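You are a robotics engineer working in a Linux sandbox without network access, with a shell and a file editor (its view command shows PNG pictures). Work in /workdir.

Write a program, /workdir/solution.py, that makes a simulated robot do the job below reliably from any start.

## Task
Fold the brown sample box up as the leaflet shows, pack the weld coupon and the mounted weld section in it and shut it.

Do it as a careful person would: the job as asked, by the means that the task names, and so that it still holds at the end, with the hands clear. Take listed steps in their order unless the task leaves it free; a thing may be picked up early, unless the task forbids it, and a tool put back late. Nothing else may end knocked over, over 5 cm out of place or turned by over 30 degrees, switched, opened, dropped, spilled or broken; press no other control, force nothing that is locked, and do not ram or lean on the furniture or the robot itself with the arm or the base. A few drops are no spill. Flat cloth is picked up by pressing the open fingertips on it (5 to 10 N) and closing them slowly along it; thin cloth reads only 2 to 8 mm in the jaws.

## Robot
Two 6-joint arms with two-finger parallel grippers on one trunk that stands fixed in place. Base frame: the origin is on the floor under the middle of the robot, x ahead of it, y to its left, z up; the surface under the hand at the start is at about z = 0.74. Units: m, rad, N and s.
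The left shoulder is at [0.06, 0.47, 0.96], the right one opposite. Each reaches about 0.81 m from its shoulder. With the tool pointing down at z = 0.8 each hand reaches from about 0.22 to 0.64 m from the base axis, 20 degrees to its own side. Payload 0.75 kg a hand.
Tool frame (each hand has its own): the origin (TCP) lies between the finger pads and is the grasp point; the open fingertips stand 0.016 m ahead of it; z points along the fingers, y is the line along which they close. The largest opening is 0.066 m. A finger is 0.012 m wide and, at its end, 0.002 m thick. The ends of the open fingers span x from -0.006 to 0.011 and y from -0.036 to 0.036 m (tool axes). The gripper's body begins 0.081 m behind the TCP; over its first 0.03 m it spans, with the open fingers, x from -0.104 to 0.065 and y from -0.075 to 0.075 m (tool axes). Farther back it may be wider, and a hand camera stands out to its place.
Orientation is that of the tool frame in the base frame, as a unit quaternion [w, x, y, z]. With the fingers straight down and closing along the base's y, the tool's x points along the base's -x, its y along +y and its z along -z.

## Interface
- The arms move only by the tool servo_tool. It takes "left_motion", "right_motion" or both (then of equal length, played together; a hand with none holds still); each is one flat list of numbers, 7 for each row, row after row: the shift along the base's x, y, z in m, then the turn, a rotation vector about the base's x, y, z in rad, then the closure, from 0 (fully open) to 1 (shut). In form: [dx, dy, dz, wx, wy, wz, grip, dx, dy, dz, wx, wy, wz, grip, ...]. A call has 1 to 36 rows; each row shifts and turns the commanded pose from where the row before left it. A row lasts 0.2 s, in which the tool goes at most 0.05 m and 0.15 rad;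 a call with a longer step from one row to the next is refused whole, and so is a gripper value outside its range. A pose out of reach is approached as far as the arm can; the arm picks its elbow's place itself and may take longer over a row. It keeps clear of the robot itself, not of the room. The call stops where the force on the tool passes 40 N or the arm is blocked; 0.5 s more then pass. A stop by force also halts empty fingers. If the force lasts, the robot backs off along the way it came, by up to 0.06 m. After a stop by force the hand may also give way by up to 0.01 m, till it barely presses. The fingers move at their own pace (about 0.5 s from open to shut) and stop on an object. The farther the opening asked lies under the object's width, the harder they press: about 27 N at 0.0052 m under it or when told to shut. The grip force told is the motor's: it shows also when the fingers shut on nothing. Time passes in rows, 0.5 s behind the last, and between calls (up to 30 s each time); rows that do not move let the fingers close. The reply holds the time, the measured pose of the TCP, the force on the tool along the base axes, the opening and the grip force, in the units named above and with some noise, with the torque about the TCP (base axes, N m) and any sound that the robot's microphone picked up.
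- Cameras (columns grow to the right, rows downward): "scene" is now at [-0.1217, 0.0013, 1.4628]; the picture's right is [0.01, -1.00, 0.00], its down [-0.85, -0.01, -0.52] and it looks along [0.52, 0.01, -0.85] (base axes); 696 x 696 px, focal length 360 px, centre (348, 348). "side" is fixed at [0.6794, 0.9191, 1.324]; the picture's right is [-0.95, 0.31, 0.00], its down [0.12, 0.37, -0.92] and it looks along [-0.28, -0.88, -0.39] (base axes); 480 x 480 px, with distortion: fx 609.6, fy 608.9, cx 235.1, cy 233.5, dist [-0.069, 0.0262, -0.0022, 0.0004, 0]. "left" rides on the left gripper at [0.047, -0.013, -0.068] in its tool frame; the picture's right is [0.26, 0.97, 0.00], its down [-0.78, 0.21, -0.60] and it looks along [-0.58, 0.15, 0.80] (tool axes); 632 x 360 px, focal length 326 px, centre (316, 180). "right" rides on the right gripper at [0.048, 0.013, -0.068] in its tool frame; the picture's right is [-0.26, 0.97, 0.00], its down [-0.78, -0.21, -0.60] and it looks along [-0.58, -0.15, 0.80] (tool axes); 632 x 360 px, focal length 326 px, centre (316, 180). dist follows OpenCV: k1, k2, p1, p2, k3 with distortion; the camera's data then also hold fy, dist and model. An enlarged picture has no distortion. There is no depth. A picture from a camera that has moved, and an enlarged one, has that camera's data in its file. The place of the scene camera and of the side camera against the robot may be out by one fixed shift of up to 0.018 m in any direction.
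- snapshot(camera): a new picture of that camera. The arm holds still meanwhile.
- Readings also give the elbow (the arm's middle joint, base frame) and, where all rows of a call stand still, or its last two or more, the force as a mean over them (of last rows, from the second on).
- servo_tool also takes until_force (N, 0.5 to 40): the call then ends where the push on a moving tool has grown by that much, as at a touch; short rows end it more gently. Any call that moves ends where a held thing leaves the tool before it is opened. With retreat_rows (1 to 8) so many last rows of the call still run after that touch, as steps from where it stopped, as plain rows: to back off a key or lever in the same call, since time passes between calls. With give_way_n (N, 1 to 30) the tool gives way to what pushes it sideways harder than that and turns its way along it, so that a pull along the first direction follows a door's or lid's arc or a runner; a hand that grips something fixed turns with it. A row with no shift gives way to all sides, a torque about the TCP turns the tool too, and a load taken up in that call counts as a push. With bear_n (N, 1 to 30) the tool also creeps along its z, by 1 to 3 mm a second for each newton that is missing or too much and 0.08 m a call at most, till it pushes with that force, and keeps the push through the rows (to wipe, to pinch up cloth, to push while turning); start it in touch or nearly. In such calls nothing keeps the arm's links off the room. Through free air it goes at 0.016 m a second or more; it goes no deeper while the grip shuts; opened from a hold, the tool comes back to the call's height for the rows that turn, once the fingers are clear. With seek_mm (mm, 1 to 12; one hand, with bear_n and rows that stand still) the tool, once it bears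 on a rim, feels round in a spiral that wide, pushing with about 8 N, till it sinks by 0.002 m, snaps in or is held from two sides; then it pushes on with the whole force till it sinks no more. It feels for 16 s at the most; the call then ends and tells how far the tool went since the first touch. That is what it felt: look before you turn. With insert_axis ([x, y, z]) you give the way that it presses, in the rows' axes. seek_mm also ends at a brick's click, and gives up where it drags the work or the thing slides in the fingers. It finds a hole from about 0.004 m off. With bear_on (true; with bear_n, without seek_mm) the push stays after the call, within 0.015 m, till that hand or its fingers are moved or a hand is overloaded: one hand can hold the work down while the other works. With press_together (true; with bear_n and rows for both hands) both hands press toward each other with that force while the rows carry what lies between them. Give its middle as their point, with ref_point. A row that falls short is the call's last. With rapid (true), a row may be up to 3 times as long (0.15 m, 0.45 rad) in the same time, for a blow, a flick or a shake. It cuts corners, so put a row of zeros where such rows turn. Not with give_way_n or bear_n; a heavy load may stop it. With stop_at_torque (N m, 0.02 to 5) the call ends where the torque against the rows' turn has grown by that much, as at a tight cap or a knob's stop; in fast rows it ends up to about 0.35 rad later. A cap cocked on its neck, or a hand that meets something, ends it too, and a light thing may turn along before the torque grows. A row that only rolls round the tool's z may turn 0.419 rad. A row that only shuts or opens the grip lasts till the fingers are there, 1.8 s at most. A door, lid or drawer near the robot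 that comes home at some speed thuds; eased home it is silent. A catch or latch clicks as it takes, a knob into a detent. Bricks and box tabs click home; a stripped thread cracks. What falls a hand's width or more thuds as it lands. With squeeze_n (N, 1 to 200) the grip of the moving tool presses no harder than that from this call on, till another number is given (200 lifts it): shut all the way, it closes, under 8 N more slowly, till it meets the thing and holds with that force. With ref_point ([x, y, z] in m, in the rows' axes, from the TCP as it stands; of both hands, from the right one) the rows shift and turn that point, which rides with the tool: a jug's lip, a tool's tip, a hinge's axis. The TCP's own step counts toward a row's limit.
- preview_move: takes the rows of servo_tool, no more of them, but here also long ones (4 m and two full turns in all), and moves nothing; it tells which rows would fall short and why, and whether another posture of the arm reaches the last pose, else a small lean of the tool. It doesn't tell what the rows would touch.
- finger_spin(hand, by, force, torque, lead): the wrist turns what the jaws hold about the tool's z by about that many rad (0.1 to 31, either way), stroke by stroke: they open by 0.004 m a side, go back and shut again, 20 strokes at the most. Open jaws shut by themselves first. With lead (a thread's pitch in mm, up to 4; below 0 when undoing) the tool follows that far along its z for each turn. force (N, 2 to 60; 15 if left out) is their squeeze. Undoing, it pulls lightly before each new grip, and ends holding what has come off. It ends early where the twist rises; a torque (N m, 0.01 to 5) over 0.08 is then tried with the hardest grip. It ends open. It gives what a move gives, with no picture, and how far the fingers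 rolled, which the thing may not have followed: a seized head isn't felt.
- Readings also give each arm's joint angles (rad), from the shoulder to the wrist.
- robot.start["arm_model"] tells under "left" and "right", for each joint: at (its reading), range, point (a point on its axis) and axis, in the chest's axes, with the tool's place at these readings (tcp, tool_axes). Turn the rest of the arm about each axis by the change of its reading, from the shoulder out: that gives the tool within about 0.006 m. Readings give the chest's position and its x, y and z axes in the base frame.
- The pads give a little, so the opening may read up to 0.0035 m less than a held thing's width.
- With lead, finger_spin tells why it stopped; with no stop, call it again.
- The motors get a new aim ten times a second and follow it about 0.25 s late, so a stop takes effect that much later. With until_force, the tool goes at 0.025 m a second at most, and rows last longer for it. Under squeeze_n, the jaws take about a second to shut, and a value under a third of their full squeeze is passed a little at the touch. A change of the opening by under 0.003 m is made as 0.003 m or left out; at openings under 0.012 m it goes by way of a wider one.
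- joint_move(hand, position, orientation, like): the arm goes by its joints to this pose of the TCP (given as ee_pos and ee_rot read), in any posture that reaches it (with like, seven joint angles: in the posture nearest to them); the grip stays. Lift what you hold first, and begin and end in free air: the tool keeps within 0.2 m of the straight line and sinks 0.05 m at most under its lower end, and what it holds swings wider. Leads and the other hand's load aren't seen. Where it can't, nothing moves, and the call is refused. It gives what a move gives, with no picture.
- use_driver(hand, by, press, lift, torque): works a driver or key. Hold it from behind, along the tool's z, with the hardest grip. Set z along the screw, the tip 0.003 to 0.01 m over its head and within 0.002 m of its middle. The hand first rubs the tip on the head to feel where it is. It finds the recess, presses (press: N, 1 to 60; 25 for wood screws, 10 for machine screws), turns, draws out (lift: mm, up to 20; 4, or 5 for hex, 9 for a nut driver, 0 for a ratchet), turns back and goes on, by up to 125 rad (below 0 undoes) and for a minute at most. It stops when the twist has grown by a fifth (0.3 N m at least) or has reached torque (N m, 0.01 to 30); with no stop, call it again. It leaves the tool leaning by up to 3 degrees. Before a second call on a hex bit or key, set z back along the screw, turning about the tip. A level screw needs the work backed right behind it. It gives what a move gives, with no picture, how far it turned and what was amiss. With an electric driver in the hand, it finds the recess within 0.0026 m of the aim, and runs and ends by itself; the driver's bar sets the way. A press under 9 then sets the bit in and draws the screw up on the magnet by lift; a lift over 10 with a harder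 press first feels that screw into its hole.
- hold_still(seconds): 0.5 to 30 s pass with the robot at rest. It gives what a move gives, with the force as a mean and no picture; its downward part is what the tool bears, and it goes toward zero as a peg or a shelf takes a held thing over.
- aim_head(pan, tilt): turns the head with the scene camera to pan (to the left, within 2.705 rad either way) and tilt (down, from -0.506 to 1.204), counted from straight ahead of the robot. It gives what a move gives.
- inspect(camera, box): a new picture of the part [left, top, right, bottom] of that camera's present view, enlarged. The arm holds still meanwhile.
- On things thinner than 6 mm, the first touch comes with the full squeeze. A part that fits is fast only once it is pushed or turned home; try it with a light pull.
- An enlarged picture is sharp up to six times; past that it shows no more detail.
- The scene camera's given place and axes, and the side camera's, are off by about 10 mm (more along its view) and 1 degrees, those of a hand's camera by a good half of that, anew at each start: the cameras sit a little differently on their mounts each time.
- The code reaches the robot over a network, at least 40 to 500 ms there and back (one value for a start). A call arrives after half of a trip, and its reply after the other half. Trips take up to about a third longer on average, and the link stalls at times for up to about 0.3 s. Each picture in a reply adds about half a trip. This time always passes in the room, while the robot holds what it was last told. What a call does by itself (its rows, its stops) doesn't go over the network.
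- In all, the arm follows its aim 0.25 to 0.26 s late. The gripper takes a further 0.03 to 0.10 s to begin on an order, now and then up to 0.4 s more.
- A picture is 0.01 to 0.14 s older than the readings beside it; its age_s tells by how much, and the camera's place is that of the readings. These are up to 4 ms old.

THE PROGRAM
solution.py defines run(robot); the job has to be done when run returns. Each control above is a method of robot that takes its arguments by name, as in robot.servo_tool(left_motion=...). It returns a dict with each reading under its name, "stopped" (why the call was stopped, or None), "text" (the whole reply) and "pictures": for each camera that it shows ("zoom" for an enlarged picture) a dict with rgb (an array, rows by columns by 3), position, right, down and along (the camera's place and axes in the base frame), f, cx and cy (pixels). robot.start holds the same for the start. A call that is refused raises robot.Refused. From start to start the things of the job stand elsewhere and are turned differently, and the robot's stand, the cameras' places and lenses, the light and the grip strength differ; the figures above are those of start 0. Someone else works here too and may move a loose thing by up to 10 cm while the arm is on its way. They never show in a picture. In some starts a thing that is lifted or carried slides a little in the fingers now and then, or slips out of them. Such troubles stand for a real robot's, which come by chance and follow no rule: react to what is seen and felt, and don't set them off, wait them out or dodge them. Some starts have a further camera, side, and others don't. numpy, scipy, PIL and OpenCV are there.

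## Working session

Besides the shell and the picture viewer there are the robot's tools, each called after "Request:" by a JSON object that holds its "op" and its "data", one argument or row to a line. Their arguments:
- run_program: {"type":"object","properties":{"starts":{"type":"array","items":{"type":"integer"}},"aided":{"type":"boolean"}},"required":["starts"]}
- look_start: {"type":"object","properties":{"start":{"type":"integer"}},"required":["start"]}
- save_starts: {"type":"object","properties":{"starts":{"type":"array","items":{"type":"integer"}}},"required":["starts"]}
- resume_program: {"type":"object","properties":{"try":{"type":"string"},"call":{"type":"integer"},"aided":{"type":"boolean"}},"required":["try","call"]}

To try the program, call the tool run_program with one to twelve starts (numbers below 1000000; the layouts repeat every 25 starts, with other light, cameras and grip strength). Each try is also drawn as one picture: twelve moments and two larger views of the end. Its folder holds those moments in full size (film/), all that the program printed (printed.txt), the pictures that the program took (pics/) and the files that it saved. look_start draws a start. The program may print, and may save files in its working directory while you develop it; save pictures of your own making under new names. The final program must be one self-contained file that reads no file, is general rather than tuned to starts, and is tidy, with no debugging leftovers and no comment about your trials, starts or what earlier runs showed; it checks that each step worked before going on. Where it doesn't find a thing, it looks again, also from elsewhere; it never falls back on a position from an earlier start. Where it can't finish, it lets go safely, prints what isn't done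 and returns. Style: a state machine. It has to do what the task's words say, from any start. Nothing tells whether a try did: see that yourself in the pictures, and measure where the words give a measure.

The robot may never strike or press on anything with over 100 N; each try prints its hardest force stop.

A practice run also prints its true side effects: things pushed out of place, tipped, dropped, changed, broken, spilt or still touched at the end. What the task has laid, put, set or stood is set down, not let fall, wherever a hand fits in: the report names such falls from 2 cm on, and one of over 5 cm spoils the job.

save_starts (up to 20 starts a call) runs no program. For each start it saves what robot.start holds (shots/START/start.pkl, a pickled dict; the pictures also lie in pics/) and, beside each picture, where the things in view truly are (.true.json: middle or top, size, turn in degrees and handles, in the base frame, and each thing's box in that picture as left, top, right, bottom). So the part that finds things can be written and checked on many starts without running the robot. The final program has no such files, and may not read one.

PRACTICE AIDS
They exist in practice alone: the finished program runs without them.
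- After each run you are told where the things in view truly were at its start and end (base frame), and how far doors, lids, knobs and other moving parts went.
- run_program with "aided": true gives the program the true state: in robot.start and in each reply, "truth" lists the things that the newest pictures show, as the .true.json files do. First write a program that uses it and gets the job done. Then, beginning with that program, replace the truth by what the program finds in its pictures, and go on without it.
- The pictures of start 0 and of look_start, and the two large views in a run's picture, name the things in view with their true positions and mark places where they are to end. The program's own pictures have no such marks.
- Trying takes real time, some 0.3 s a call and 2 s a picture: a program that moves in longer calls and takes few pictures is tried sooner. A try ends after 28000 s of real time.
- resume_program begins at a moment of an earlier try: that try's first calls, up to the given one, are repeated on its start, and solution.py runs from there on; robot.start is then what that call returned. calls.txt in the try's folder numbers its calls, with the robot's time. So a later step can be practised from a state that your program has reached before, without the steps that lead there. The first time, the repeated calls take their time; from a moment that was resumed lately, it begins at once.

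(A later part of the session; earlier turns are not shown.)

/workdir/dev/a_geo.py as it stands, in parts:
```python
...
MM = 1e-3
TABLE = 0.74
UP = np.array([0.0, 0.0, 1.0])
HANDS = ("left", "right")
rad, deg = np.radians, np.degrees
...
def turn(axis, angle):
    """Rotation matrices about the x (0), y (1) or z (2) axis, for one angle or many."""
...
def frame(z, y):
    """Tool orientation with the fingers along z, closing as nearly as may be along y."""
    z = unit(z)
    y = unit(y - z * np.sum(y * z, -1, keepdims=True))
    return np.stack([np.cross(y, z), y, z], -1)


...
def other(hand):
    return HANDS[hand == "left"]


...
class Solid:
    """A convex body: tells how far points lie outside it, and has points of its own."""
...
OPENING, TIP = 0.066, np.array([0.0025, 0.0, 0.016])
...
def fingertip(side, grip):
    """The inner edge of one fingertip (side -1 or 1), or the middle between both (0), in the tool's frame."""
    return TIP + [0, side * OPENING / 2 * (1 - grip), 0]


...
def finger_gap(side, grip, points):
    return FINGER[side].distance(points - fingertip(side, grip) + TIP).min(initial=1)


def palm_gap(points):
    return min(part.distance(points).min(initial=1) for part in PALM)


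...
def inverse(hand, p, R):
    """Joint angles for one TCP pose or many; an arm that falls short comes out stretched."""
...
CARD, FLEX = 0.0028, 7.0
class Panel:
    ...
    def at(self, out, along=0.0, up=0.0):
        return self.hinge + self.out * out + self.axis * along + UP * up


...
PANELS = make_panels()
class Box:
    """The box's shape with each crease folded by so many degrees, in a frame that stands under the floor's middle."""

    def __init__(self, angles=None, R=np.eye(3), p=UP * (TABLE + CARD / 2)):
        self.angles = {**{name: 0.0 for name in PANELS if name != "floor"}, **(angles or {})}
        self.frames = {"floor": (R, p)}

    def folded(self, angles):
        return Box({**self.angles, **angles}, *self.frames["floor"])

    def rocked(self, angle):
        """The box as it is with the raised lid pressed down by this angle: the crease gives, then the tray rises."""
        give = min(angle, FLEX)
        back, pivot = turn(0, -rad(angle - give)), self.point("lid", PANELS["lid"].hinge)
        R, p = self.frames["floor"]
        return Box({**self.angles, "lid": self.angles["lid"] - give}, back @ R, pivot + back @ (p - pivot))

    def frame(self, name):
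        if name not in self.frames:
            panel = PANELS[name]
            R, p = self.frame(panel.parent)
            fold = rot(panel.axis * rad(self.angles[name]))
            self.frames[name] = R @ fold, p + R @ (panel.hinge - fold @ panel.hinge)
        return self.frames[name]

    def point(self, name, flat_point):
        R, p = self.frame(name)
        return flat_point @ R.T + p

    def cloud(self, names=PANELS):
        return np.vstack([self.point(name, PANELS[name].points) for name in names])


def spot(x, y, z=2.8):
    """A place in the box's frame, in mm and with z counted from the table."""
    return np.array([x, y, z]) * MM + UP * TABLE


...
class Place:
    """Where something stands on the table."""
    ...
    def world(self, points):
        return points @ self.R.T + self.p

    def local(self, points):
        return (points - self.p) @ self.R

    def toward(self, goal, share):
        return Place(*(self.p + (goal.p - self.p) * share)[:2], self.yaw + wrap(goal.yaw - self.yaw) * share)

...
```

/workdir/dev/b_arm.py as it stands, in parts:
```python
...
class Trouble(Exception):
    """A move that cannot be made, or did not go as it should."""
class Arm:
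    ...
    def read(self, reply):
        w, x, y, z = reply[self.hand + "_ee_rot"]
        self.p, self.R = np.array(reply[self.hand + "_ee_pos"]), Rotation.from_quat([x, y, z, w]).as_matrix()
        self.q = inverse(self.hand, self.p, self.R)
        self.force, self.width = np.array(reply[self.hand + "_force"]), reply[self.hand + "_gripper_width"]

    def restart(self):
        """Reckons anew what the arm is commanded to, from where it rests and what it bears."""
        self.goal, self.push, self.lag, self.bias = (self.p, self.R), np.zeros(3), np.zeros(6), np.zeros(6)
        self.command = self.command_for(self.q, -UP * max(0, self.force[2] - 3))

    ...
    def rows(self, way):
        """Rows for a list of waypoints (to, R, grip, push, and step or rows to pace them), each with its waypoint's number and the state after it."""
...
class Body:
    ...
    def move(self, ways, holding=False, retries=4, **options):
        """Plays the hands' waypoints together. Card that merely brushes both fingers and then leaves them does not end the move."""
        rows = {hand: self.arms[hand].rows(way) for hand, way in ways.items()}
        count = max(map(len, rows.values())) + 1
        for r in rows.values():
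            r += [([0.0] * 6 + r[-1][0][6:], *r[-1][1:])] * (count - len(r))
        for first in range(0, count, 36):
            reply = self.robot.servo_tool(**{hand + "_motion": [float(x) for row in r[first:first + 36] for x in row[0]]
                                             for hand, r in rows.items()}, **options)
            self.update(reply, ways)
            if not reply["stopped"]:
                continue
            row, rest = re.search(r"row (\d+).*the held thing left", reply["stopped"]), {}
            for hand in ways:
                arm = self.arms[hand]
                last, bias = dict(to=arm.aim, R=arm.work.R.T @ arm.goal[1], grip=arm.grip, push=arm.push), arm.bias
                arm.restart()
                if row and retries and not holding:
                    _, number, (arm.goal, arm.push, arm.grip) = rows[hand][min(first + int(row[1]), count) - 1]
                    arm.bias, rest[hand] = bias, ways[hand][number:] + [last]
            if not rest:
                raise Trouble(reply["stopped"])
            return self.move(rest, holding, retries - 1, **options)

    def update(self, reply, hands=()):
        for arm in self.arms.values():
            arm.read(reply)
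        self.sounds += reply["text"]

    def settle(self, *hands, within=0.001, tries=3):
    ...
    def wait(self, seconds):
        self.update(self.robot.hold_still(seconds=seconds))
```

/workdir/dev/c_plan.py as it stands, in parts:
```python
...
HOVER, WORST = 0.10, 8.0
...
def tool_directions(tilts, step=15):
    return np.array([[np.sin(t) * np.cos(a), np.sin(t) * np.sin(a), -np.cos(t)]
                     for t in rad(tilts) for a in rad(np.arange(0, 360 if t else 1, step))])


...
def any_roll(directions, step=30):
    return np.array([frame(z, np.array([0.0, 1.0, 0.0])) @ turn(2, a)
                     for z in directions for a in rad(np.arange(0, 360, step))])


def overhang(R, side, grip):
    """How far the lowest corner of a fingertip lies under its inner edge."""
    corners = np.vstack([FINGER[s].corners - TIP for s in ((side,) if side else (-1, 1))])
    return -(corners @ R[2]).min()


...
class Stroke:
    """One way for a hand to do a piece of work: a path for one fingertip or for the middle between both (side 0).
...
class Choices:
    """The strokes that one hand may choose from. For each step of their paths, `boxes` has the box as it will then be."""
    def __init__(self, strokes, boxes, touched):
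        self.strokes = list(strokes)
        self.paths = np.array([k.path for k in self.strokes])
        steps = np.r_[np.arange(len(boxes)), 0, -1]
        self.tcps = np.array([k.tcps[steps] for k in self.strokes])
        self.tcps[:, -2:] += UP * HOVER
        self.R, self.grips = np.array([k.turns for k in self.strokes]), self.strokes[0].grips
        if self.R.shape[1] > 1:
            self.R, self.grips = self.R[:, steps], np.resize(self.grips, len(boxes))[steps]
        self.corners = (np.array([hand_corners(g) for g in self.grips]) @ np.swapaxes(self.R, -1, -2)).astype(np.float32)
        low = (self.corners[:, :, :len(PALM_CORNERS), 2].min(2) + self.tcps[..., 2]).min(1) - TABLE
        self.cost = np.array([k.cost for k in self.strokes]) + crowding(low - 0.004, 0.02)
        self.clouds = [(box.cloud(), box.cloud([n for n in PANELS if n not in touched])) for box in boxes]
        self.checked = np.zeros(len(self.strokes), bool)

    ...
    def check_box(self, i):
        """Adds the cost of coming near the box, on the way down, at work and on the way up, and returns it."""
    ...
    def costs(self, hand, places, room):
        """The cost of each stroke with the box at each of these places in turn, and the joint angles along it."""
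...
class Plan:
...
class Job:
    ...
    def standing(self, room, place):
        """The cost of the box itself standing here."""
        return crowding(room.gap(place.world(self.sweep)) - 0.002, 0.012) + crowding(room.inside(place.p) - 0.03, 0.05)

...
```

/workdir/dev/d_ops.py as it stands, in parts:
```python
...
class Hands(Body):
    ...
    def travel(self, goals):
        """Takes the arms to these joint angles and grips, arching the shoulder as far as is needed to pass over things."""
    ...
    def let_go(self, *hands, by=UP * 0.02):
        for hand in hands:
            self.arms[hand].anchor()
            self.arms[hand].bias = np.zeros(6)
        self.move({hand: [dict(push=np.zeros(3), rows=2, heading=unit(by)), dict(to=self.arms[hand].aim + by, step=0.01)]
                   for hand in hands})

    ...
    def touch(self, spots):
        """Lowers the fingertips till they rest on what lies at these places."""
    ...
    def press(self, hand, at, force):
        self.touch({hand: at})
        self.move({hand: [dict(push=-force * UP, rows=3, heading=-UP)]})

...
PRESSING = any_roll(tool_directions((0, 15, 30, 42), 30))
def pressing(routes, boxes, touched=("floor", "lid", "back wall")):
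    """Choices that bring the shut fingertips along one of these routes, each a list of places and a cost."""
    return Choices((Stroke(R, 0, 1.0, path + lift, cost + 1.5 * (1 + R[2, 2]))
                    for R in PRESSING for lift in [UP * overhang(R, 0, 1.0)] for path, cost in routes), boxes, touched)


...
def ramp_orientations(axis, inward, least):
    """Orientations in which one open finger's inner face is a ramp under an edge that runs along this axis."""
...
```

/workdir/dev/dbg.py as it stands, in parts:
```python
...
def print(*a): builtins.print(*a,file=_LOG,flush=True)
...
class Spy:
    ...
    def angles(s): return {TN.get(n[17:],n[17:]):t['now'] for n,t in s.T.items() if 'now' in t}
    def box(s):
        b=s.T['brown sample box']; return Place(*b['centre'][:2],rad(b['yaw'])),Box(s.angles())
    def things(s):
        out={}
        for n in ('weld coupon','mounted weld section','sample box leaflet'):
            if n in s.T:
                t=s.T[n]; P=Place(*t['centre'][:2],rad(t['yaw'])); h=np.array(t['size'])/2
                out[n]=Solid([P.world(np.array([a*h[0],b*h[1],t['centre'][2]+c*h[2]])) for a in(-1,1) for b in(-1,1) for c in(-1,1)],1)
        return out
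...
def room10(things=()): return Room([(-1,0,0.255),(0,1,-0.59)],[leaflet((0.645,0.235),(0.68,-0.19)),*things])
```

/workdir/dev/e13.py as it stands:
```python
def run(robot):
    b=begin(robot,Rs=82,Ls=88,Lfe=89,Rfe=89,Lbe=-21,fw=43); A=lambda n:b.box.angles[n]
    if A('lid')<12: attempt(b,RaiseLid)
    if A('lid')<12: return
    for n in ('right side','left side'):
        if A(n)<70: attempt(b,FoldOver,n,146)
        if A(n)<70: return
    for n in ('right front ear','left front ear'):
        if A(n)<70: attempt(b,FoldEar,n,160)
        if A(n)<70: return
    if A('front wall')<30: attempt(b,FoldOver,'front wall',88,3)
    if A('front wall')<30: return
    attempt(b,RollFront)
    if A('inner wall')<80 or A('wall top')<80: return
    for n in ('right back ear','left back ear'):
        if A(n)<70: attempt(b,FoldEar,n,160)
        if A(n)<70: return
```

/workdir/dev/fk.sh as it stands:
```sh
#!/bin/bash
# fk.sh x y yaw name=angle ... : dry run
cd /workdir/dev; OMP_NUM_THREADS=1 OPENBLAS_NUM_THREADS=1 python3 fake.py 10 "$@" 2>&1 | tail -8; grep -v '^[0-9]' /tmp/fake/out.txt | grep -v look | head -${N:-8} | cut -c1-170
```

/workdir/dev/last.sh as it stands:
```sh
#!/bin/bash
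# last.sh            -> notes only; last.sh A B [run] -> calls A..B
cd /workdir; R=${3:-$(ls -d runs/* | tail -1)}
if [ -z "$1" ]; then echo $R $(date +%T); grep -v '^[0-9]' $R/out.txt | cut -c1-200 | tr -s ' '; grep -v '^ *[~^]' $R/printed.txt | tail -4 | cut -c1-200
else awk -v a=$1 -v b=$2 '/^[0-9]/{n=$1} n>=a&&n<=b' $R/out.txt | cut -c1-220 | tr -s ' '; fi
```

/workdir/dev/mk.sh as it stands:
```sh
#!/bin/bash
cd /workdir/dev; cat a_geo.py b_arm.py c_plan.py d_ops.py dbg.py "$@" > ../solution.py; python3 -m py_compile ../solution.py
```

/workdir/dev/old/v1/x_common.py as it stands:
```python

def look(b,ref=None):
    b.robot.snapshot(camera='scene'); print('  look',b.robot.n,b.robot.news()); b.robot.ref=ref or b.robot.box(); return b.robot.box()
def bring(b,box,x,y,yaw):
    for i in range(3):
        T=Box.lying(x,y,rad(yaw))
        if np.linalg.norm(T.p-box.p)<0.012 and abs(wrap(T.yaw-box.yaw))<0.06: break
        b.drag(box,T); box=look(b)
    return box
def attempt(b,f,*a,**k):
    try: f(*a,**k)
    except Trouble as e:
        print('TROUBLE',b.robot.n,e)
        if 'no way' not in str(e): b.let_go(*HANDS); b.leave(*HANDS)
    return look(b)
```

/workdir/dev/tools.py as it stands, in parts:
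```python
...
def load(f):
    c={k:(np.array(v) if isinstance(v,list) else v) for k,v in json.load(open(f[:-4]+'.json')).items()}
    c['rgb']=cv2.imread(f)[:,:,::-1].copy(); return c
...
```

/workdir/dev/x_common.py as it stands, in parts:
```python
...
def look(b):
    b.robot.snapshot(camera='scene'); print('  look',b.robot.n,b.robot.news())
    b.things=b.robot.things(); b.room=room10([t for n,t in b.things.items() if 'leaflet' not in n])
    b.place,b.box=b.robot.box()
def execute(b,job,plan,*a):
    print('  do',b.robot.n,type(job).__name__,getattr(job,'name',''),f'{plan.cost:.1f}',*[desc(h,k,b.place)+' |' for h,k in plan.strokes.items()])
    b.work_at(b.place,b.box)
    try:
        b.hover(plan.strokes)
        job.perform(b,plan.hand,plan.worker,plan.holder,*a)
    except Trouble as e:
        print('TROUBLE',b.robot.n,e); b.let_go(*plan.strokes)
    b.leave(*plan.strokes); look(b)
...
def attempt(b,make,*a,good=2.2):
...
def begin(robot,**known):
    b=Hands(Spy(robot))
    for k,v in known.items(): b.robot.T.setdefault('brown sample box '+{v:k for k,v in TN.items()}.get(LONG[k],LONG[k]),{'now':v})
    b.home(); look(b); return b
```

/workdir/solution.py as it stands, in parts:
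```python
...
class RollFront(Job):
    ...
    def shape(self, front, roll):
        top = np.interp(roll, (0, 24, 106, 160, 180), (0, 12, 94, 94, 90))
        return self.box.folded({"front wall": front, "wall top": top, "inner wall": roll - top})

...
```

```bash
cd /workdir; ./dev/last.sh; ./dev/last.sh 14 28
```

```text
runs/034_start10 02:23:22
 look 2 lid=20.7 iw=1.3 wt=1.3 fw=42.8 Rfe=88.5 Lfe=88.8 Rs=82 Ls=88 Lbe=-21 box=(359,-4,-167.0,0)
 do 2 RollFront 0.4 l dir0 tilt0 q[-47 21 113 0 46 -60] | r dir-90 tilt30 q[45 39 100 49 34 52] |
 look 27 lid=22.2 iw=98.6 wt=80.4 fw=89.5 Rfe=89.6 Rs=89.1 Ls=90.0 box=(368,-7,-167.0,0)
 do 27 FoldEar right back ear 2.0 r dir92 tilt20 q[60 37 93 -15 65 147] | l dir30 tilt15 q[-46 59 53 -16 69 -54] |
 look 45 Rbe=82.3 box=(368,-6,-167.0,0)
 here 3.3 best 1.2 (400,-40,175) 5s
 do 45 Carry 0.0 l dir90 tilt0 q[-58 38 87 0 54 -71] |
 look 54 bw=-1.1 box=(403,-44,175.0,0)
 do 54 FoldEar left back ear 0.5 r dir111 tilt10 q[39 51 62 -10 70 -64] | l dir150 tilt15 q[-61 49 72 9 45 119] |
 look 72 bw=-0.0 Lfe=89.9 Ls=88.6 Lbe=86.2 box=(405,-44,174.0,0)
14 perform l[0 -63 41] e[0 -3 -6] F[-2 9 9] w49 | r[28 50 7] e[-2 0 -1] F[0 -3 27] iw=30.8 wt=89.1 
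15 perform r[28 49 7] e[-2 -1 -1] F[1 0 22] 
16 perform l[0 -48 30] e[0 -5 3] F[3 -11 8] w32 wt=97.4 fw=90.5 Rfe=91.2 Lfe=90.5 box=(362,-2,-168.0,0) 
17 perform l[2 -76 11] e[2 -5 5] F[2 0 2] w29 iw=56.7 Rfe=90.2 box=(362,-1,-167.0,0) stopped in row 5 (left hand): the held thing left the tool; the commanded pose is now the measured one
18 perform l[3 -77 3] e[3 -6 -3] F[2 -7 24] w28 iw=58.9 box=(361,0,-167.0,0) 
19 perform l[-1 -80 7] e[-1 -2 1] F[-1 2 -5] w9 lid=22.0 iw=109.0 wt=71.2 Lfe=89.6 box=(365,-4,-168.0,1) 
20 perform l[3 -83 3] e[3 -5 -3] F[-2 7 -5] w11 wt=70.1 bw=-1.3 box=(365,0,-166.0,4) 
21 perform l[-2 -78 10] e[-2 0 4] F[3 -6 2] w8 iw=99.9 wt=80.7 bw=1.8 box=(368,-7,-167.0,2) heard: click, click
22 perform l[-2 -78 10] e[-2 0 4] F[1 -3 0] w59 iw=98.6 fw=89.5 bw=-0.0 box=(368,-7,-167.0,0) 
23 let_go l[-3 -79 29] e[-1 -1 -1] F[-2 3 -3] w59 | r[18 41 52] e[-8 -8 20] F[-1 -1 -5] 
24 leave l[-2 -80 116] e[0 -2 -4] F[1 0 -4] w59 | r[14 38 143] e[-11 -10 23] F[0 0 -4] 
25 travel l[-6 -435 271] e[0 0 -3] F[-3 2 0] w59 | r[172 376 298] e[-11 -10 24] F[-2 -1 0] 
26 home r[172 376 297] e[-11 -9 23] F[0 0 2] 
 look 27 lid=22.2 iw=98.6 wt=80.4 fw=89.5 Rfe=89.6 Rs=89.1 Ls=90.0 box=(368,-7,-167.0,0)
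 do 27 FoldEar right back ear 2.0 r dir92 tilt20 q[60 37 93 -15 65 147] | l dir30 tilt15 q[-46 59 53 -16 69 -54] |
28 travel r[95 117 129] e[2 0 1] F[3 3 0] w33 | l[-43 -23 102] e[2 -3 -3] F[4 -6 0] 
```

```bash
cd /workdir/dev; python3 - <<'E'
s=open('b_arm.py').read()
a=s.index("            row, rest = re.search"); b=s.index("    def update(self")
s=s[:a]+'''            row, rest = re.search(r"row (\\d+).*the held thing left", reply["stopped"]), {}
            for hand, arm in self.arms.items():
                last, bias = dict(to=arm.aim, R=arm.work.R.T @ arm.goal[1], grip=arm.grip, push=arm.push), arm.bias
                arm.restart()
                if row and retries and not holding:
                    arm.bias, rest[hand] = bias, [last]
                    if hand in ways:
                        _, number, (arm.goal, arm.push, arm.grip) = rows[hand][min(first + int(row[1]), count) - 1]
                        rest[hand] = ways[hand][number:] + [last]
            if not rest:
                raise Trouble(reply["stopped"])
            return self.move(rest, holding, retries - 1, **options)

'''+s[b:]
open('b_arm.py','w').write(s)
open('e14.py','w').write('''
def run(robot):
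    b=begin(robot,Rs=89,Ls=89,Lfe=89,Rfe=89,fw=89.5,wt=80,iw=98.6); A=lambda n:b.box.angles[n]
    for n in ('right wing','left wing'):
        attempt(b,FoldOver,n,160)
    attempt(b,FoldOver,'flap',125,4)
''')
E
./mk.sh x_common.py e14.py; ./fk.sh 0.405 -0.044 174 box_lid=21 right_back_ear=82 left_back_ear=86  right_side=89 left_side=89 right_front_ear=89 left_front_ear=89 front_wall=89 wall_top=80 inner_wall=99; tail -1 ../runs/034_start10/calls.txt
```

```text
  here inf best 1.8 (540,-40,105) 13s
  do 3 Carry  0.2 r dir0 tilt1 q[41 59 46 1 76 -43] |
  here inf best 1.8 (540,-40,105) 12s
  do 14 Carry  0.2 r dir0 tilt1 q[41 59 46 1 76 -43] |
  here inf best 1.8 (540,-40,105) 13s
  do 25 Carry  0.2 r dir0 tilt1 q[41 59 46 1 76 -43] |
  here inf best 1.8 (540,-40,105) 14s
NO WAY FoldOver ('right wing', 160)
348 812.4 s snapshot
```

Request:
{"op": "resume_program", "data": {
  "try": "034_start10",
  "call": 348,
  "aided": true
}}

```text
start 10: the program ran to its end; ended at 1059 s after 114 calls; force stops 0; side effects: none; picture: runs/035_start10/film.png
truly, at the start (base frame, m): brown sample box middle [0.433, -0.084, 0.741], turned 180.0 degrees; weld coupon middle [0.434, 0.28, 0.749], turned 43.0 degrees; brown sample box inside top [0.433, -0.085, 0.743], turned 180.0 degrees; mounted weld section middle [0.581, 0.296, 0.749], turned -99.0 degrees; brown sample box right side middle [0.317, -0.084, 0.741], turned to 0.0 degrees (shut 90.0, open 0.0); brown sample box right back ear middle [0.318, -0.189, 0.741], turned to 0.0 degrees (shut 90.0, open 0.0); brown sample box right front ear middle [0.318, 0.024, 0.741], turned to -0.0 degrees (shut 90.0, open 0.0); brown sample box back wall middle [0.433, -0.19, 0.741], turned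 to -0.0 degrees (shut 90.0, open 0.0); brown sample box front wall middle [0.433, 0.022, 0.741], turned to -0.0 degrees (shut 90.0, open 0.0); brown sample box wall top middle [0.433, 0.049, 0.741], turned to -0.0 degrees (shut 90.0, open 0.0); brown sample box inner wall middle [0.433, 0.076, 0.741], turned to 0.0 degrees (shut 90.0, open 0.0); brown sample box right lid wing middle [0.328, -0.293, 0.741], turned to 0.0 degrees (shut 90.0, open 0.0); brown sample box left side middle [0.549, -0.084, 0.741], turned to 0.0 degrees (shut 90.0, open 0.0); brown sample box lid middle [0.433, -0.29, 0.741], turned to 0.0 degrees (shut 90.0, open 0.0); brown sample box left back ear middle [0.549, -0.189, 0.741], turned to 0.0 degrees (shut 90.0, open 0.0); brown sample box left front ear middle [0.549, 0.024, 0.741], turned to -0.0 degrees (shut 90.0, open 0.0)
truly, at the end (base frame, m): brown sample box middle [0.415, 0.12, 0.742], turned 166.0 degrees; weld coupon middle [0.434, 0.28, 0.749], turned 43.0 degrees; brown sample box inside top [0.414, 0.119, 0.744], turned 166.0 degrees; mounted weld section middle [0.581, 0.296, 0.749], turned -99.0 degrees; brown sample box right front ear middle [0.373, 0.212, 0.766], turned to 89.6 degrees (shut 90.0, open 0.0); brown sample box lid flap middle [0.346, -0.147, 0.808], turned to 70.1 degrees (shut 90.0, open 0.0); brown sample box wall top middle [0.434, 0.197, 0.79], turned to 80.4 degrees (shut 90.0, open 0.0); brown sample box front wall middle [0.435, 0.2, 0.766], turned to 89.5 degrees (shut 90.0, open 0.0); brown sample box inner wall middle [0.433, 0.193, 0.767], turned to 98.6 degrees (shut 90.0, open 0.0); brown sample box right side middle [0.325, 0.143, 0.766], turned to 88.7 degrees (shut 90.0, open 0.0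); brown sample box left front ear middle [0.494, 0.181, 0.765], turned to 89.6 degrees (shut 90.0, open 0.0); brown sample box right lid wing middle [0.283, -0.053, 0.783], turned to 98.0 degrees (shut 90.0, open 0.0); brown sample box lid middle [0.365, -0.076, 0.765], turned to 19.2 degrees (shut 90.0, open 0.0); brown sample box left lid wing middle [0.447, -0.094, 0.783], turned to 99.1 degrees (shut 90.0, open 0.0)
truly, parts that move: brown sample box right side turns from 90 (shut) to 0 (open) degrees: 0 at the start, 0 to 90.2 on the way, 88.7 at the end; brown sample box right back ear turns from 90 (shut) to 0 (open) degrees: 0 at the start, -0.7 to 141.3 on the way, 81.8 at the end; brown sample box right front ear turns from 90 (shut) to 0 (open) degrees: -0 at the start, -0 to 95.9 on the way, 89.6 at the end; brown sample box back wall turns from 90 (shut) to 0 (open) degrees: -0 at the start, -2.4 to 1.8 on the way, -2 at the end; brown sample box front wall turns from 90 (shut) to 0 (open) degrees: -0 at the start, -0 to 90.8 on the way, 89.5 at the end; brown sample box wall top turns from 90 (shut) to 0 (open) degrees: -0 at the start, -0 to 97.5 on the way, 80.4 at the end; brown sample box inner wall turns from 90 (shut) to 0 (open) degrees: 0 at the start, 0 to 109 on the way, 98.6 at the end; brown sample box right lid wing turns from 90 (shut) to 0 (open) degrees: 0 at the start, 0 to 165.4 on the way, 98 at the end
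```

```bash
cd /workdir; ./dev/last.sh
```

```text
runs/035_start10 02:35:33
 look 2 lid=21.9 Rbe=82.1 Lbe=86.2 Rs=89 Ls=89 Lfe=89 Rfe=89 fw=89.5 wt=80 iw=98.6 box=(405,-44,174.0,0)
 here inf best 1.8 (540,-40,105) 11s
 do 2 Carry 0.2 r dir0 tilt1 q[41 59 46 1 76 -43] |
 look 10 Ls=90.4 box=(541,-39,104.0,0)
 do 10 FoldOver right wing 0.7 l dir165 tilt50 q[-44 38 109 -100 35 37] | r dir0 tilt30 q[38 32 107 47 39 -13] |
 look 41 Rw=98.1 lid=19.0 Lw=1.5 bw=-2.1 box=(541,-40,104.0,0)
 do 41 FoldOver left wing 0.9 r dir0 tilt50 q[16 42 102 65 58 -45] | l dir-150 tilt15 q[-64 52 63 6 51 68] |
 look 71 Lw=99.2
 here inf best 2.3 (420,120,165) 8s
 do 71 Carry 0.3 l dir-95 tilt15 q[-51 57 51 14 65 110] |
 look 81 lid=20.7 box=(417,121,165.0,0)
 do 81 FoldOver flap 0.9 r dir-75 tilt50 q[21 33 124 91 46 -51] | l dir120 tilt30 q[-62 45 78 -14 28 58] |
 look 114 fl=70.1 lid=19.2 box=(415,120,166.0,0)
```

```bash
cd /workdir/dev; python3 - <<'E'
s=open('a_geo.py').read()
s=s.replace('''    def __init__(self, angles=None, R=np.eye(3), p=UP * (TABLE + CARD / 2)):
        self.angles = {**{name: 0.0 for name in PANELS if name != "floor"}, **(angles or {})}
        self.frames = {"floor": (R, p)}

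    def folded(self, angles):
        return Box({**self.angles, **angles}, *self.frames["floor"])
''','''    def __init__(self, angles=None, load=(), R=np.eye(3), p=UP * (TABLE + CARD / 2)):
        self.angles = {**{name: 0.0 for name in PANELS if name != "floor"}, **(angles or {})}
        self.load, self.frames = load, {"floor": (R, p)}

    def folded(self, angles):
        return Box({**self.angles, **angles}, self.load, *self.frames["floor"])
''')
s=s.replace('''self.angles["lid"] - give}, back @ R''','''self.angles["lid"] - give}, self.load, back @ R''')
s=s.replace('''np.vstack([self.point(name, PANELS[name].points) for name in names])''','''np.vstack([*(self.point(name, PANELS[name].points) for name in names), *self.load])''')
s+='''

class Item:
    """A thing to pack, lying on the table or on the box's floor."""

    def __init__(self, name, place, size, round_, base=TABLE):
        self.name, self.place, self.size, self.round, self.base = name, place, np.array(size), round_, base
        angles = rad(np.arange(0, 360, 45))
        rim = np.c_[np.cos(angles), np.sin(angles)] if round_ else np.array([(1, 1), (1, -1), (-1, -1), (-1, 1)])
        self.solid = Solid([place.world(np.array([*(xy * self.size[:2] / 2), base + z])) for xy in rim for z in (0, self.size[2])], 0.008)
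'''
s=s.replace('''    def toward(self, goal, share):''','''    def of(self, place):
        """The other place as seen from this one."""
        return Place(*self.local(place.p)[:2], place.yaw - self.yaw)

    def toward(self, goal, share):''')
open('a_geo.py','w').write(s)
s=open('d_ops.py').read()
s+='''

def lid_point(box, back, lid, radius, along):
    """A point on the outside of the lid, with the back wall and the lid folded by these angles."""
    return box.folded({"back wall": back, "lid": lid}).point("lid", PANELS["lid"].at(radius, along, -CARD / 2))


class RaiseBack(Job):
    """Lifts the lid and pushes it forward, which folds the back wall up."""

    STAGES = ((0, 36), (0, 50), (18, 50), (36, 51), (54, 52), (72, 52))

    def __init__(self, box):
        panel, now = PANELS["lid"], (box.angles["back wall"], box.angles["lid"])
        stages = [now, now] + [stage for stage in self.STAGES if sum(stage) > sum(now) + 8]
        boxes = [box.folded({"back wall": back, "lid": lid}) for back, lid in stages]
        workers = []
        for along in (-0.035, 0, 0.035):
            under = lid_point(box, *now, panel.length - 0.018, along) - boxes[0].frame("lid")[0][:, 2] * 0.026
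            path = [under + [0, 0.05, 0], under] + [lid_point(box, *stage, panel.length - 0.022, along) for stage in stages[2:]]
            workers += [Stroke(R, side, 0.0, path, cost + (along / 0.07) ** 2)
                        for R, side, lean, cost in ramp_orientations(panel.axis, -panel.out, 28)]
        routes = [(np.array([spot(x, y)]), (x / 80) ** 2 + (y / 60) ** 2) for x in (-30, 0, 30) for y in (-25, 0)]
        super().__init__(Choices(workers, boxes, ("lid", "flap")), pressing(routes, boxes[-1:], ("floor",)))

    def perform(self, hands, hand, worker, holder):
        hands.press(other(hand), holder.path[0], 20)
        hands.move({hand: [dict(to=worker.path[0], step=0.03)]})
        hands.settle(hand, within=0.003, tries=1)
        for to in worker.path[1:]:
            hands.move({hand: [dict(to=to, step=0.015)]})
        hands.wait(4)
        hands.move({hand: [dict(to=to, step=0.025) for to in worker.path[:-5:-1]]})
        hands.let_go(hand, by=np.array([0, 0.04, 0.01]))
        hands.let_go(other(hand))


class Shut(Job):
    """One hand pushes the lid over and down, while the other tucks the flap in behind the front wall."""

    STAGES = ((60, 40), (75, 47), (88, 54), (90, 69), (90, 80), (90, 90))

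    def __init__(self, box):
        lid, flap = PANELS["lid"], PANELS["flap"]
        now = box.angles["back wall"], box.angles["lid"]
        stages = [now] + list(self.STAGES)
        boxes = [box.folded({"back wall": back, "lid": angle, "flap": 90 if angle > 70 else box.angles["flap"]}) for back, angle in stages]
        workers, tuckers = [], []
        for along in (-0.035, 0, 0.035):
            path = np.array([lid_point(box, *stage, 0.125, along) for stage in stages])
            path[0] -= boxes[0].frame("lid")[0][:, 2] * 0.03
            workers += [Stroke(R, side, [0, 0, 0.5, 1, 1, 1, 1], path, cost + (along / 0.07) ** 2)
                        for R, side, lean, cost in ramp_orientations(lid.axis, -lid.out, 22)]
        for along in (-0.03, 0, 0.03):
            pushed = boxes[-3].folded({"flap": 106}).point("flap", flap.at(0.028, along, -0.0035))
            path = [pushed - [0, 0.04, 0], pushed, pushed - UP * 0.012]
            tuckers += [Stroke(R, 0, 1.0, path, (along / 0.06) ** 2 + 4 * (0.75 - R[1, 2]) ** 2)
                        for R in any_roll(tool_directions((35, 45, 55), 20)) if R[1, 2] > 0.4]
        super().__init__(Choices(workers, boxes, ("lid", "flap")), Choices(tuckers, [boxes[-3], boxes[-3], boxes[-2]], ("flap",)),
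                         (([4, 5], slice(0, 3)), (slice(0, 7), [0, -2])))

    def perform(self, hands, hand, worker, holder):
        arm, helper = hands.arms[hand], other(hand)
        way = [dict(to=to + worker.R @ (arm.point - fingertip(worker.side, grip)), grip=grip, step=0.015)
               for to, grip in zip(worker.path, worker.grips)]
        hands.move({hand: [dict(way[0], step=0.03)], helper: [dict(to=holder.path[0], step=0.03)]})
        hands.settle(*HANDS, within=0.002, tries=1)
        for w in way[1:5]:
            hands.move({hand: [w]})
        hands.settle(hand, within=0.002, tries=2)
        hands.move({helper: [dict(to=holder.path[1], step=0.008, push=np.array([0, 3.0, 0]))]})
        hands.settle(helper, within=0.002, tries=1)
        hands.move({hand: [dict(way[5], rows=5, push=-4 * UP)], helper: [dict(to=holder.path[2], rows=5)]})
        hands.let_go(helper, by=np.array([0, -0.03, 0.005]))
        hands.move({hand: [dict(way[6], rows=5, push=-15 * UP)]})
        hands.wait(5)
        hands.let_go(hand)
        hands.wait(5)


class Transfer:
    """Picks an item up and sets it down at one of these places, each with a cost. All places are in the box's frame."""

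    def __init__(self, box, item, source, targets, base):
        self.name, self.item, self.base = item.name, item, base
        self.grip = 1 - (item.size[1] + 0.012) / OPENING
        self.targets = [place for place, _ in targets]
        grasps = [(turn(2, rad(yaw)) @ turn(1, rad(tilt)) @ frame(-UP, np.array([0.0, 1.0, 0.0])), (tilt / 30) ** 2)
                  for yaw in range(0, 360, 30 if item.round else 180) for tilt in (0, 15, -15, 30, -30, 42, -42)]
        self.picks = Choices((Stroke(source.R @ R, 0, 0.0, [source.p + UP * (item.base + 0.002 + overhang(R, 0, 0))], cost)
                              for R, cost in grasps), [box], ())
        self.puts = Choices((Stroke(place.R @ R, 0, self.grip, [place.p + UP * (base + 0.002 + overhang(R, 0, 0))], cost)
                             for R, _ in grasps for place, cost in targets), [box], ("floor",))

    def plan(self, room, place, limit=WORST):
        best = Plan()
        for hand in HANDS:
            total = self.picks.costs(hand, [place], room)[0][:, None] + self.puts.costs(hand, [place], room)[0].reshape(-1, len(self.targets))
            while total.min() < limit:
                i, k = np.unravel_index(total.argmin(), total.shape)
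                j = i * len(self.targets) + k
                if not self.picks.checked[i]:
                    total[i] += self.picks.check_box(i)
                elif not self.puts.checked[j]:
                    total[i, k] += self.puts.check_box(j)
                else:
                    limit = total[i, k]
                    best = Plan(limit, hand, self.picks.strokes[i])
                    best.worker.put, best.worker.target = self.puts.strokes[j], self.targets[k]
        return best

    def perform(self, hands, hand, worker, holder):
        arm = hands.arms[hand]
        hands.move({hand: [dict(to=worker.path[0] + UP * 0.03), dict(to=worker.path[0] + UP * 0.004, step=0.012)]})
        hands.settle(hand, within=0.002, tries=2)
        hands.move({hand: [dict(to=worker.path[0], step=0.004)]})
        hands.move({hand: [dict(grip=1.0, rows=5)]})
        hands.move({hand: [dict(to=worker.path[0] + UP * HOVER, step=0.02)]}, holding=True)
        hands.travel({hand: (inverse(hand, arm.work.world(worker.put.tcps[0] + UP * HOVER), arm.work.R @ worker.put.R), 1.0)})
        hands.settle(hand, within=0.002, tries=1)
        hands.touch({hand: worker.put.path[0]})
        hands.move({hand: [dict(grip=self.grip, rows=3)]})
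        hands.let_go(hand)
'''
open('d_ops.py','w').write(s)
s=open('dbg.py').read()
s=s.replace("    def things(s):","""    def items(s):
        return {n:Item(n,Place(*t['centre'][:2],rad(t['yaw'])),t['size'],'section' in n,t['centre'][2]-t['size'][2]/2) for n,t in s.T.items() if n in ('weld coupon','mounted weld section')}
    def things(s):""")
open('dbg.py','w').write(s)
s=open('x_common.py').read()
a=s.index("    b.things="); c=s.index("def execute")
s=s[:a]+'''    b.items=b.robot.items(); b.place,b.box=b.robot.box()
    inside={n for n,i in b.items.items() if abs(b.place.local(i.place.p)).max()<0.08}
    b.box.load=[b.place.local(b.items[n].solid.points) for n in inside]
    b.loose={n:i for n,i in b.items.items() if n not in inside}; b.room=room10([i.solid for i in b.loose.values()])
def pack(b,n):
    i=b.loose[n]
    if i.round: T=[(Place(x*MM,y*MM,rad(a)),abs(x)/200) for x in (-42,42) for y in (-20,20) for a in range(0,360,30)]
    else: T=[(Place(x*MM,y*MM,rad(a+f)),c) for x in (-30,30) for a,y,c in ((0,24,0),(90,26,0)) for f in (0,180)]
    job=Transfer(b.box,i,b.place.of(i.place),T,TABLE+CARD)
    plan=job.plan(room10([o.solid for m,o in b.loose.items() if m!=n]),b.place)
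    if plan.cost<8: execute(b,job,plan)
    else: print('NO PACK',n)
'''+s[c:]
open('x_common.py','w').write(s)
open('e14.py','w').write('''
def run(robot):
    b=begin(robot,Rs=89,Ls=89,Lfe=89,Rfe=89,fw=89.5,wt=80,iw=98.6,Rbe=82,Lbe=86,Rw=98,Lw=99,fl=70,lid=19); A=lambda n:b.box.angles[n]
    for n in ('weld coupon','mounted weld section'): pack(b,n)
    attempt(b,RaiseBack)
    if os.environ.get('FAKE'): b.box=b.box.folded({'back wall':35,'lid':28})
    attempt(b,Shut)
''')
E
./mk.sh x_common.py e14.py; N=14 ./fk.sh 0.415 0.12 166 box_lid=19 right_back_ear=82 left_back_ear=86  right_side=89 left_side=89 right_front_ear=89 left_front_ear=89 front_wall=89 wall_top=80 inner_wall=99 lid_wing=98 lid_flap=70; tail -1 ../runs/035_start10/calls.txt; python3 -c "
import json;d=json.load(open('/workdir/shots/10/pics/000_scene.true.json'));d=d if isinstance(d,list) else d['things']
for t in d:
  if 'weld' in t['name'] or 'leaflet' in t['name'] or 'inside' in t['name']: print(t)"
```

```text
                               ~~~~^^^^^^^^^^
  File "/workdir/solution.py", line 1117, in __init__
    super().__init__(Choices(workers, boxes, ("lid", "flap")), Choices(tuckers, [boxes[-3], boxes[-3], boxes[-2]], ("flap",)),
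                     ~~~~~~~^^^^^^^^^^^^^^^^^^^^^^^^^^^^^^^^^
  File "/workdir/solution.py", line 547, in __init__
    low = (self.corners[:, :, :len(PALM_CORNERS), 2].min(2) + self.tcps[..., 2]).min(1) - TABLE
           ~~~~~~~~~~~~~~~~~~~~~~~~~~~~~~~~~~~~~~~~~~~~~~~~~^~~~~~~~~~~~~~~~~~~
ValueError: operands could not be broadcast together with shapes (186,7) (186,9) 
  do 3 Transfer weld coupon 0.0 l dir0 tilt0 q[-27 34 103 0 43 -70] |
  do 23 Transfer mounted weld section 0.2 l dir0 tilt0 q[-18 54 61 0 65 -69] |
  here inf best 8.0 None 20s
NO WAY RaiseBack ()
462 1058.8 s snapshot
{'name': 'weld coupon', 'centre': [0.434, 0.28, 0.749], 'size': [0.08, 0.042, 0.019], 'yaw': 43.0, 'tilt': 0, 'foot_top_z': [0.74, 0.759], 'box': [278, 342, 300, 365]}
{'name': 'brown sample box inside', 'top': [0.433, -0.085, 0.743], 'size': [0.156, 0.126], 'yaw': 180.0}
{'name': 'mounted weld section', 'centre': [0.581, 0.296, 0.749], 'size': [0.04, 0.04, 0.019], 'yaw': -99.0, 'tilt': 0, 'foot_top_z': [0.74, 0.759], 'box': [288, 316, 300, 327]}
```

```bash
cd /workdir/dev; python3 - <<'E'
s=open('c_plan.py').read()
s=s.replace('''        if self.R.shape[1] > 1:
            self.R, self.grips = self.R[:, steps], np.resize(self.grips, len(boxes))[steps]
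''','''        if self.R.shape[1] > 1 or len(self.grips) > 1:
            self.R, self.grips = self.R[:, steps % self.R.shape[1]], self.grips[steps % len(self.grips)]
''')
open('c_plan.py','w').write(s)
E
./mk.sh x_common.py e14.py; cat > why.py <<'E'
"""why.py: helpers to see why a job has no plan"""
import os,sys; os.makedirs('/tmp/fake',exist_ok=True); os.chdir('/tmp/fake'); sys.path.insert(0,'/workdir')
from solution import *
import builtins; print=builtins.print
DONE={'right side':89,'left side':89,'right front ear':89,'left front ear':89,'front wall':89.5,'wall top':80,'inner wall':99,'right back ear':82,'left back ear':86,'lid':19}
ALL={**DONE,'right wing':98,'left wing':98,'flap':70}
def why(job,place,room=None):
    room=room or room10(); print('standing',job.standing(room,place))
    for nm,c in (('workers',job.workers),('holders',job.holders)):
        if not c: continue
        a=c.cost.copy()
        for i in range(len(c.strokes)):
            if not c.checked[i] and a[i]<8: c.check_box(i)
        print(nm,len(a),'own',(a<8).sum(),'box',(c.cost<8).sum(),f'{c.cost.min():.1f}',*[f"{h} {(k<8).sum()} {k.min():.1f}" for h in HANDS for k in [c.costs(h,[place],room)[0]]])
    if job.holders: T=job.together+job.workers.cost[:,None]+job.holders.cost; print('together',(T<8).sum(),T.min())
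    print('plan',job.plan(room,place).cost)
E
cat > /tmp/w.py <<'E'
import sys; sys.path.insert(0,'/workdir/dev')
from why import *
P=Place(.415,.12,rad(166))
why(RaiseBack(Box(ALL)),P); why(Shut(Box({**ALL,'back wall':35,'lid':28})),P)
E
OMP_NUM_THREADS=1 python3 /tmp/w.py
```

```text
standing 0.0
workers 132 own 132 box 12 2.7 left 0 inf right 4 2.8
holders 2664 own 2664 box 0 inf left 0 inf right 0 inf
together 0 inf
plan inf
standing 0.0
workers 186 own 186 box 0 inf left 0 inf right 0 inf
holders 576 own 576 box 0 inf left 0 inf right 0 inf
together 0 inf
plan inf
```

```bash
cd /workdir/dev; python3 - <<'E'
s=open('d_ops.py').read()
s=s.replace("path = [under + [0, 0.05, 0], under]","path = [under + [0, 0.024, 0], under]")
s=s.replace('''routes = [(np.array([spot(x, y)]), (x / 80) ** 2 + (y / 60) ** 2) for x in (-30, 0, 30) for y in (-25, 0)]
        super().__init__(Choices(workers, boxes, ("lid", "flap")), pressing(routes, boxes[-1:], ("floor",)))''',
'''routes = [(np.array([spot(x, y)] * 3), (x / 80) ** 2 + (y / 60) ** 2) for x in (-30, 0, 30) for y in (-20, 0)]
        super().__init__(Choices(workers, boxes, ("lid", "flap")), pressing(routes, [box, boxes[-1], box], ("floor",)),
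                         ((slice(0, -2), [0]),))''')
s=s.replace('''            workers += [Stroke(R, side, [0, 0, 0.5, 1, 1, 1, 1], path, cost + (along / 0.07) ** 2)
                        for R, side, lean, cost in ramp_orientations(lid.axis, -lid.out, 22)]
''','''            workers += [Stroke(R, 0, 1.0, path, (along / 0.07) ** 2 + 4 * (0.6 + R[1, 2]) ** 2) for R in PRESSING if R[1, 2] < -0.2]
''')
s=s.replace('''        way = [dict(to=to + worker.R @ (arm.point - fingertip(worker.side, grip)), grip=grip, step=0.015)
               for to, grip in zip(worker.path, worker.grips)]
''','''        way = [dict(to=to, step=0.015) for to in worker.path]
''')
s=s.replace("path[0] -= boxes[0].frame(\"lid\")[0][:, 2] * 0.03","path[0] += [0, 0.04, 0]")
open('d_ops.py','w').write(s)
s=open('e14.py').read()
s=s.replace("    attempt(b,RaiseBack)\n","").replace("    for n in ('weld c","    attempt(b,RaiseBack)\n    for n in ('weld c")
open('e14.py','w').write(s)
E
./mk.sh x_common.py e14.py; OMP_NUM_THREADS=1 python3 /tmp/w.py
```

```text
standing 0.0
workers 132 own 132 box 98 0.2 left 0 inf right 11 0.5
holders 2664 own 2664 box 46 0.5 left 35 0.5 right 0 inf
together 2358 0.9019189355400834
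plan 1.195637133150839
standing 0.0
workers 468 own 468 box 468 0.0 left 0 inf right 19 1.6
holders 576 own 576 box 0 inf left 0 inf right 0 inf
together 0 inf
plan inf
```

```bash
cd /workdir/dev; python3 - <<'E'
s=open('d_ops.py').read()
s=s.replace("path = [pushed - [0, 0.04, 0], pushed, pushed - UP * 0.012]","path = [pushed - [0, 0.04, 0], pushed, pushed - UP * 0.012, pushed - [0, 0.04, 0]]")
s=s.replace("[boxes[-3], boxes[-3], boxes[-2]], (\"flap\",))","[boxes[-3], boxes[-3], boxes[-2], boxes[-1]], (\"flap\",))")
open('d_ops.py','w').write(s)
E
./mk.sh x_common.py e14.py; OMP_NUM_THREADS=1 python3 /tmp/w.py | tail -5
```

```text
standing 0.0
workers 468 own 468 box 468 0.0 left 0 inf right 19 1.6
holders 576 own 576 box 0 inf left 0 inf right 0 inf
together 0 inf
plan inf
```

```bash
cd /workdir/dev; cat >> why.py <<'E'
def blame(c,i):
    k=c.strokes[i]; print('z',k.R[:,2],'y',k.R[:,1],'path',((k.path-UP*TABLE)*1000).round().tolist())
    for j,up in [(j,0) for j in range(len(k.path))]+[(j,up) for j in (0,-1) for up in (.3,.7)]:
        R,grip=k.turns[j%len(k.turns)],k.grips[j%len(k.grips)]
        whole,rest=((cl-k.tcps[j]-UP*HOVER*up)@R for cl in c.clouds[j])
        print(' step',j,up,'palm %.0f'%(1e3*palm_gap(whole)),'fingers',[round(1e3*finger_gap(s,grip,rest if k.side in(0,s) else whole)) for s in(-1,1)])
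E
cat > /tmp/w2.py <<'E'
import sys; sys.path.insert(0,'/workdir/dev')
from why import *
j=Shut(Box({**ALL,'back wall':35,'lid':28})); blame(j.holders,int(j.holders.cost.argmin()))
E
python3 /tmp/w2.py
```

```text
z [-0.41   0.709 -0.574] y [0.412 0.705 0.577] path [[0.0, -107.0, 77.0], [0.0, -67.0, 77.0], [0.0, -67.0, 65.0], [0.0, -107.0, 77.0]]
 step 0 0 palm 73 fingers [29, 29]
 step 1 0 palm 50 fingers [17, 12]
 step 2 0 palm 53 fingers [5, 0]
 step 3 0 palm 92 fingers [29, 29]
 step 0 0.3 palm 91 fingers [33, 38]
 step 0 0.7 palm 114 fingers [49, 49]
 step -1 0.3 palm 110 fingers [48, 48]
 step -1 0.7 palm 133 fingers [74, 74]
```

```bash
cd /workdir/dev; sed -i 's/pushed, pushed - UP \* 0.012, pushed/pushed, pushed - [0, 0.006, 0.013], pushed/; s/boxes\[-2\], boxes\[-1\]\], ("flap",))/boxes[-2], boxes[-1]], ("flap", "lid"))/' d_ops.py; ./mk.sh x_common.py e14.py; OMP_NUM_THREADS=1 python3 /tmp/w.py | tail -5;  N=14 ./fk.sh 0.415 0.12 166 box_lid=19 right_back_ear=82 left_back_ear=86  right_side=89 left_side=89 right_front_ear=89 left_front_ear=89 front_wall=89 wall_top=80 inner_wall=99 lid_wing=98 lid_flap=70
```

```text
standing 0.0
workers 468 own 468 box 468 0.0 left 0 inf right 19 1.6
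holders 576 own 576 box 576 0.0 left 500 0.0 right 0 inf
together 96008 0.26397450494765995
plan 1.6357206633002035
  do 3 RaiseBack  1.4 r dir-90 tilt42 q[37 25 127 104 26 -47] | l dir90 tilt30 q[-31 45 86 -41 47 -79] |
  do 26 Transfer weld coupon 0.0 l dir0 tilt0 q[-27 34 103 0 43 -70] |
  do 46 Transfer mounted weld section 0.2 l dir0 tilt0 q[-18 54 61 0 65 -69] |
  do 65 Shut  1.6 r dir-90 tilt42 q[46 11 122 66 21 93] | l dir60 tilt55 q[-13 50 73 -45 92 29] |
```

Request:
{"op": "resume_program", "data": {
  "try": "035_start10",
  "call": 462,
  "aided": true
}}

```text
start 10: the program ran to its end; ended at 1249 s after 92 calls; force stops 0; side effects: none; picture: runs/036_start10/film.png
truly, at the start (base frame, m): brown sample box middle [0.433, -0.084, 0.741], turned 180.0 degrees; weld coupon middle [0.434, 0.28, 0.749], turned 43.0 degrees; brown sample box inside top [0.433, -0.085, 0.743], turned 180.0 degrees; mounted weld section middle [0.581, 0.296, 0.749], turned -99.0 degrees; brown sample box right side middle [0.317, -0.084, 0.741], turned to 0.0 degrees (shut 90.0, open 0.0); brown sample box right back ear middle [0.318, -0.189, 0.741], turned to 0.0 degrees (shut 90.0, open 0.0); brown sample box right front ear middle [0.318, 0.024, 0.741], turned to -0.0 degrees (shut 90.0, open 0.0); brown sample box back wall middle [0.433, -0.19, 0.741], turned to -0.0 degrees (shut 90.0, open 0.0); brown sample box front wall middle [0.433, 0.022, 0.741], turned to -0.0 degrees (shut 90.0, open 0.0); brown sample box wall top middle [0.433, 0.049, 0.741], turned to -0.0 degrees (shut 90.0, open 0.0); brown sample box inner wall middle [0.433, 0.076, 0.741], turned to 0.0 degrees (shut 90.0, open 0.0); brown sample box right lid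 wing middle [0.328, -0.293, 0.741], turned to 0.0 degrees (shut 90.0, open 0.0); brown sample box left side middle [0.549, -0.084, 0.741], turned to 0.0 degrees (shut 90.0, open 0.0); brown sample box lid middle [0.433, -0.29, 0.741], turned to 0.0 degrees (shut 90.0, open 0.0); brown sample box left back ear middle [0.549, -0.189, 0.741], turned to 0.0 degrees (shut 90.0, open 0.0); brown sample box left front ear middle [0.549, 0.024, 0.741], turned to -0.0 degrees (shut 90.0, open 0.0)
truly, at the end (base frame, m): brown sample box middle [0.453, 0.168, 0.741], turned 149.0 degrees; weld coupon middle [0.48, 0.153, 0.752], turned -106.0 degrees; brown sample box inside top [0.452, 0.166, 0.743], turned 149.0 degrees; mounted weld section middle [0.407, 0.168, 0.752], turned 179.0 degrees; brown sample box right side middle [0.374, 0.216, 0.766], turned to 88.7 degrees (shut 90.0, open 0.0); brown sample box right lid wing middle [0.318, 0.11, 0.829], turned to 98.1 degrees (shut 90.0, open 0.0); brown sample box wall top middle [0.494, 0.235, 0.79], turned to 80.4 degrees (shut 90.0, open 0.0); brown sample box inner wall middle [0.492, 0.231, 0.767], turned to 98.6 degrees (shut 90.0, open 0.0); brown sample box front wall middle [0.495, 0.238, 0.766], turned to 89.5 degrees (shut 90.0, open 0.0); brown sample box right back ear middle [0.358, 0.138, 0.766], turned to 96.7 degrees (shut 90.0, open 0.0); brown sample box lid flap middle [0.385, 0.057, 0.912], turned to 58.7 degrees (shut 90.0, open 0.0); brown sample box lid middle [0.381, 0.051, 0.824], turned to 76.5 degrees (shut 90.0, open 0.0)
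truly, parts that move: brown sample box right side turns from 90 (shut) to 0 (open) degrees: 0 at the start, 0 to 88.7 on the way, 88.7 at the end; brown sample box right back ear turns from 90 (shut) to 0 (open) degrees: 0 at the start, 0 to 163.8 on the way, 96.7 at the end; brown sample box right front ear turns from 90 (shut) to 0 (open) degrees: -0 at the start, -0 to -0 on the way, -0 at the end; brown sample box back wall turns from 90 (shut) to 0 (open) degrees: -0 at the start, -2.4 to 20.6 on the way, 11.5 at the end; brown sample box front wall turns from 90 (shut) to 0 (open) degrees: -0 at the start, -0 to 89.5 on the way, 89.5 at the end; brown sample box wall top turns from 90 (shut) to 0 (open) degrees: -0 at the start, -0 to 80.4 on the way, 80.4 at the end; brown sample box inner wall turns from 90 (shut) to 0 (open) degrees: 0 at the start, 0 to 98.8 on the way, 98.6 at the end; brown sample box right lid wing turns from 90 (shut) to 0 (open) degrees: 0 at the start, 0 to 165.4 on the way, 98.1 at the end
```

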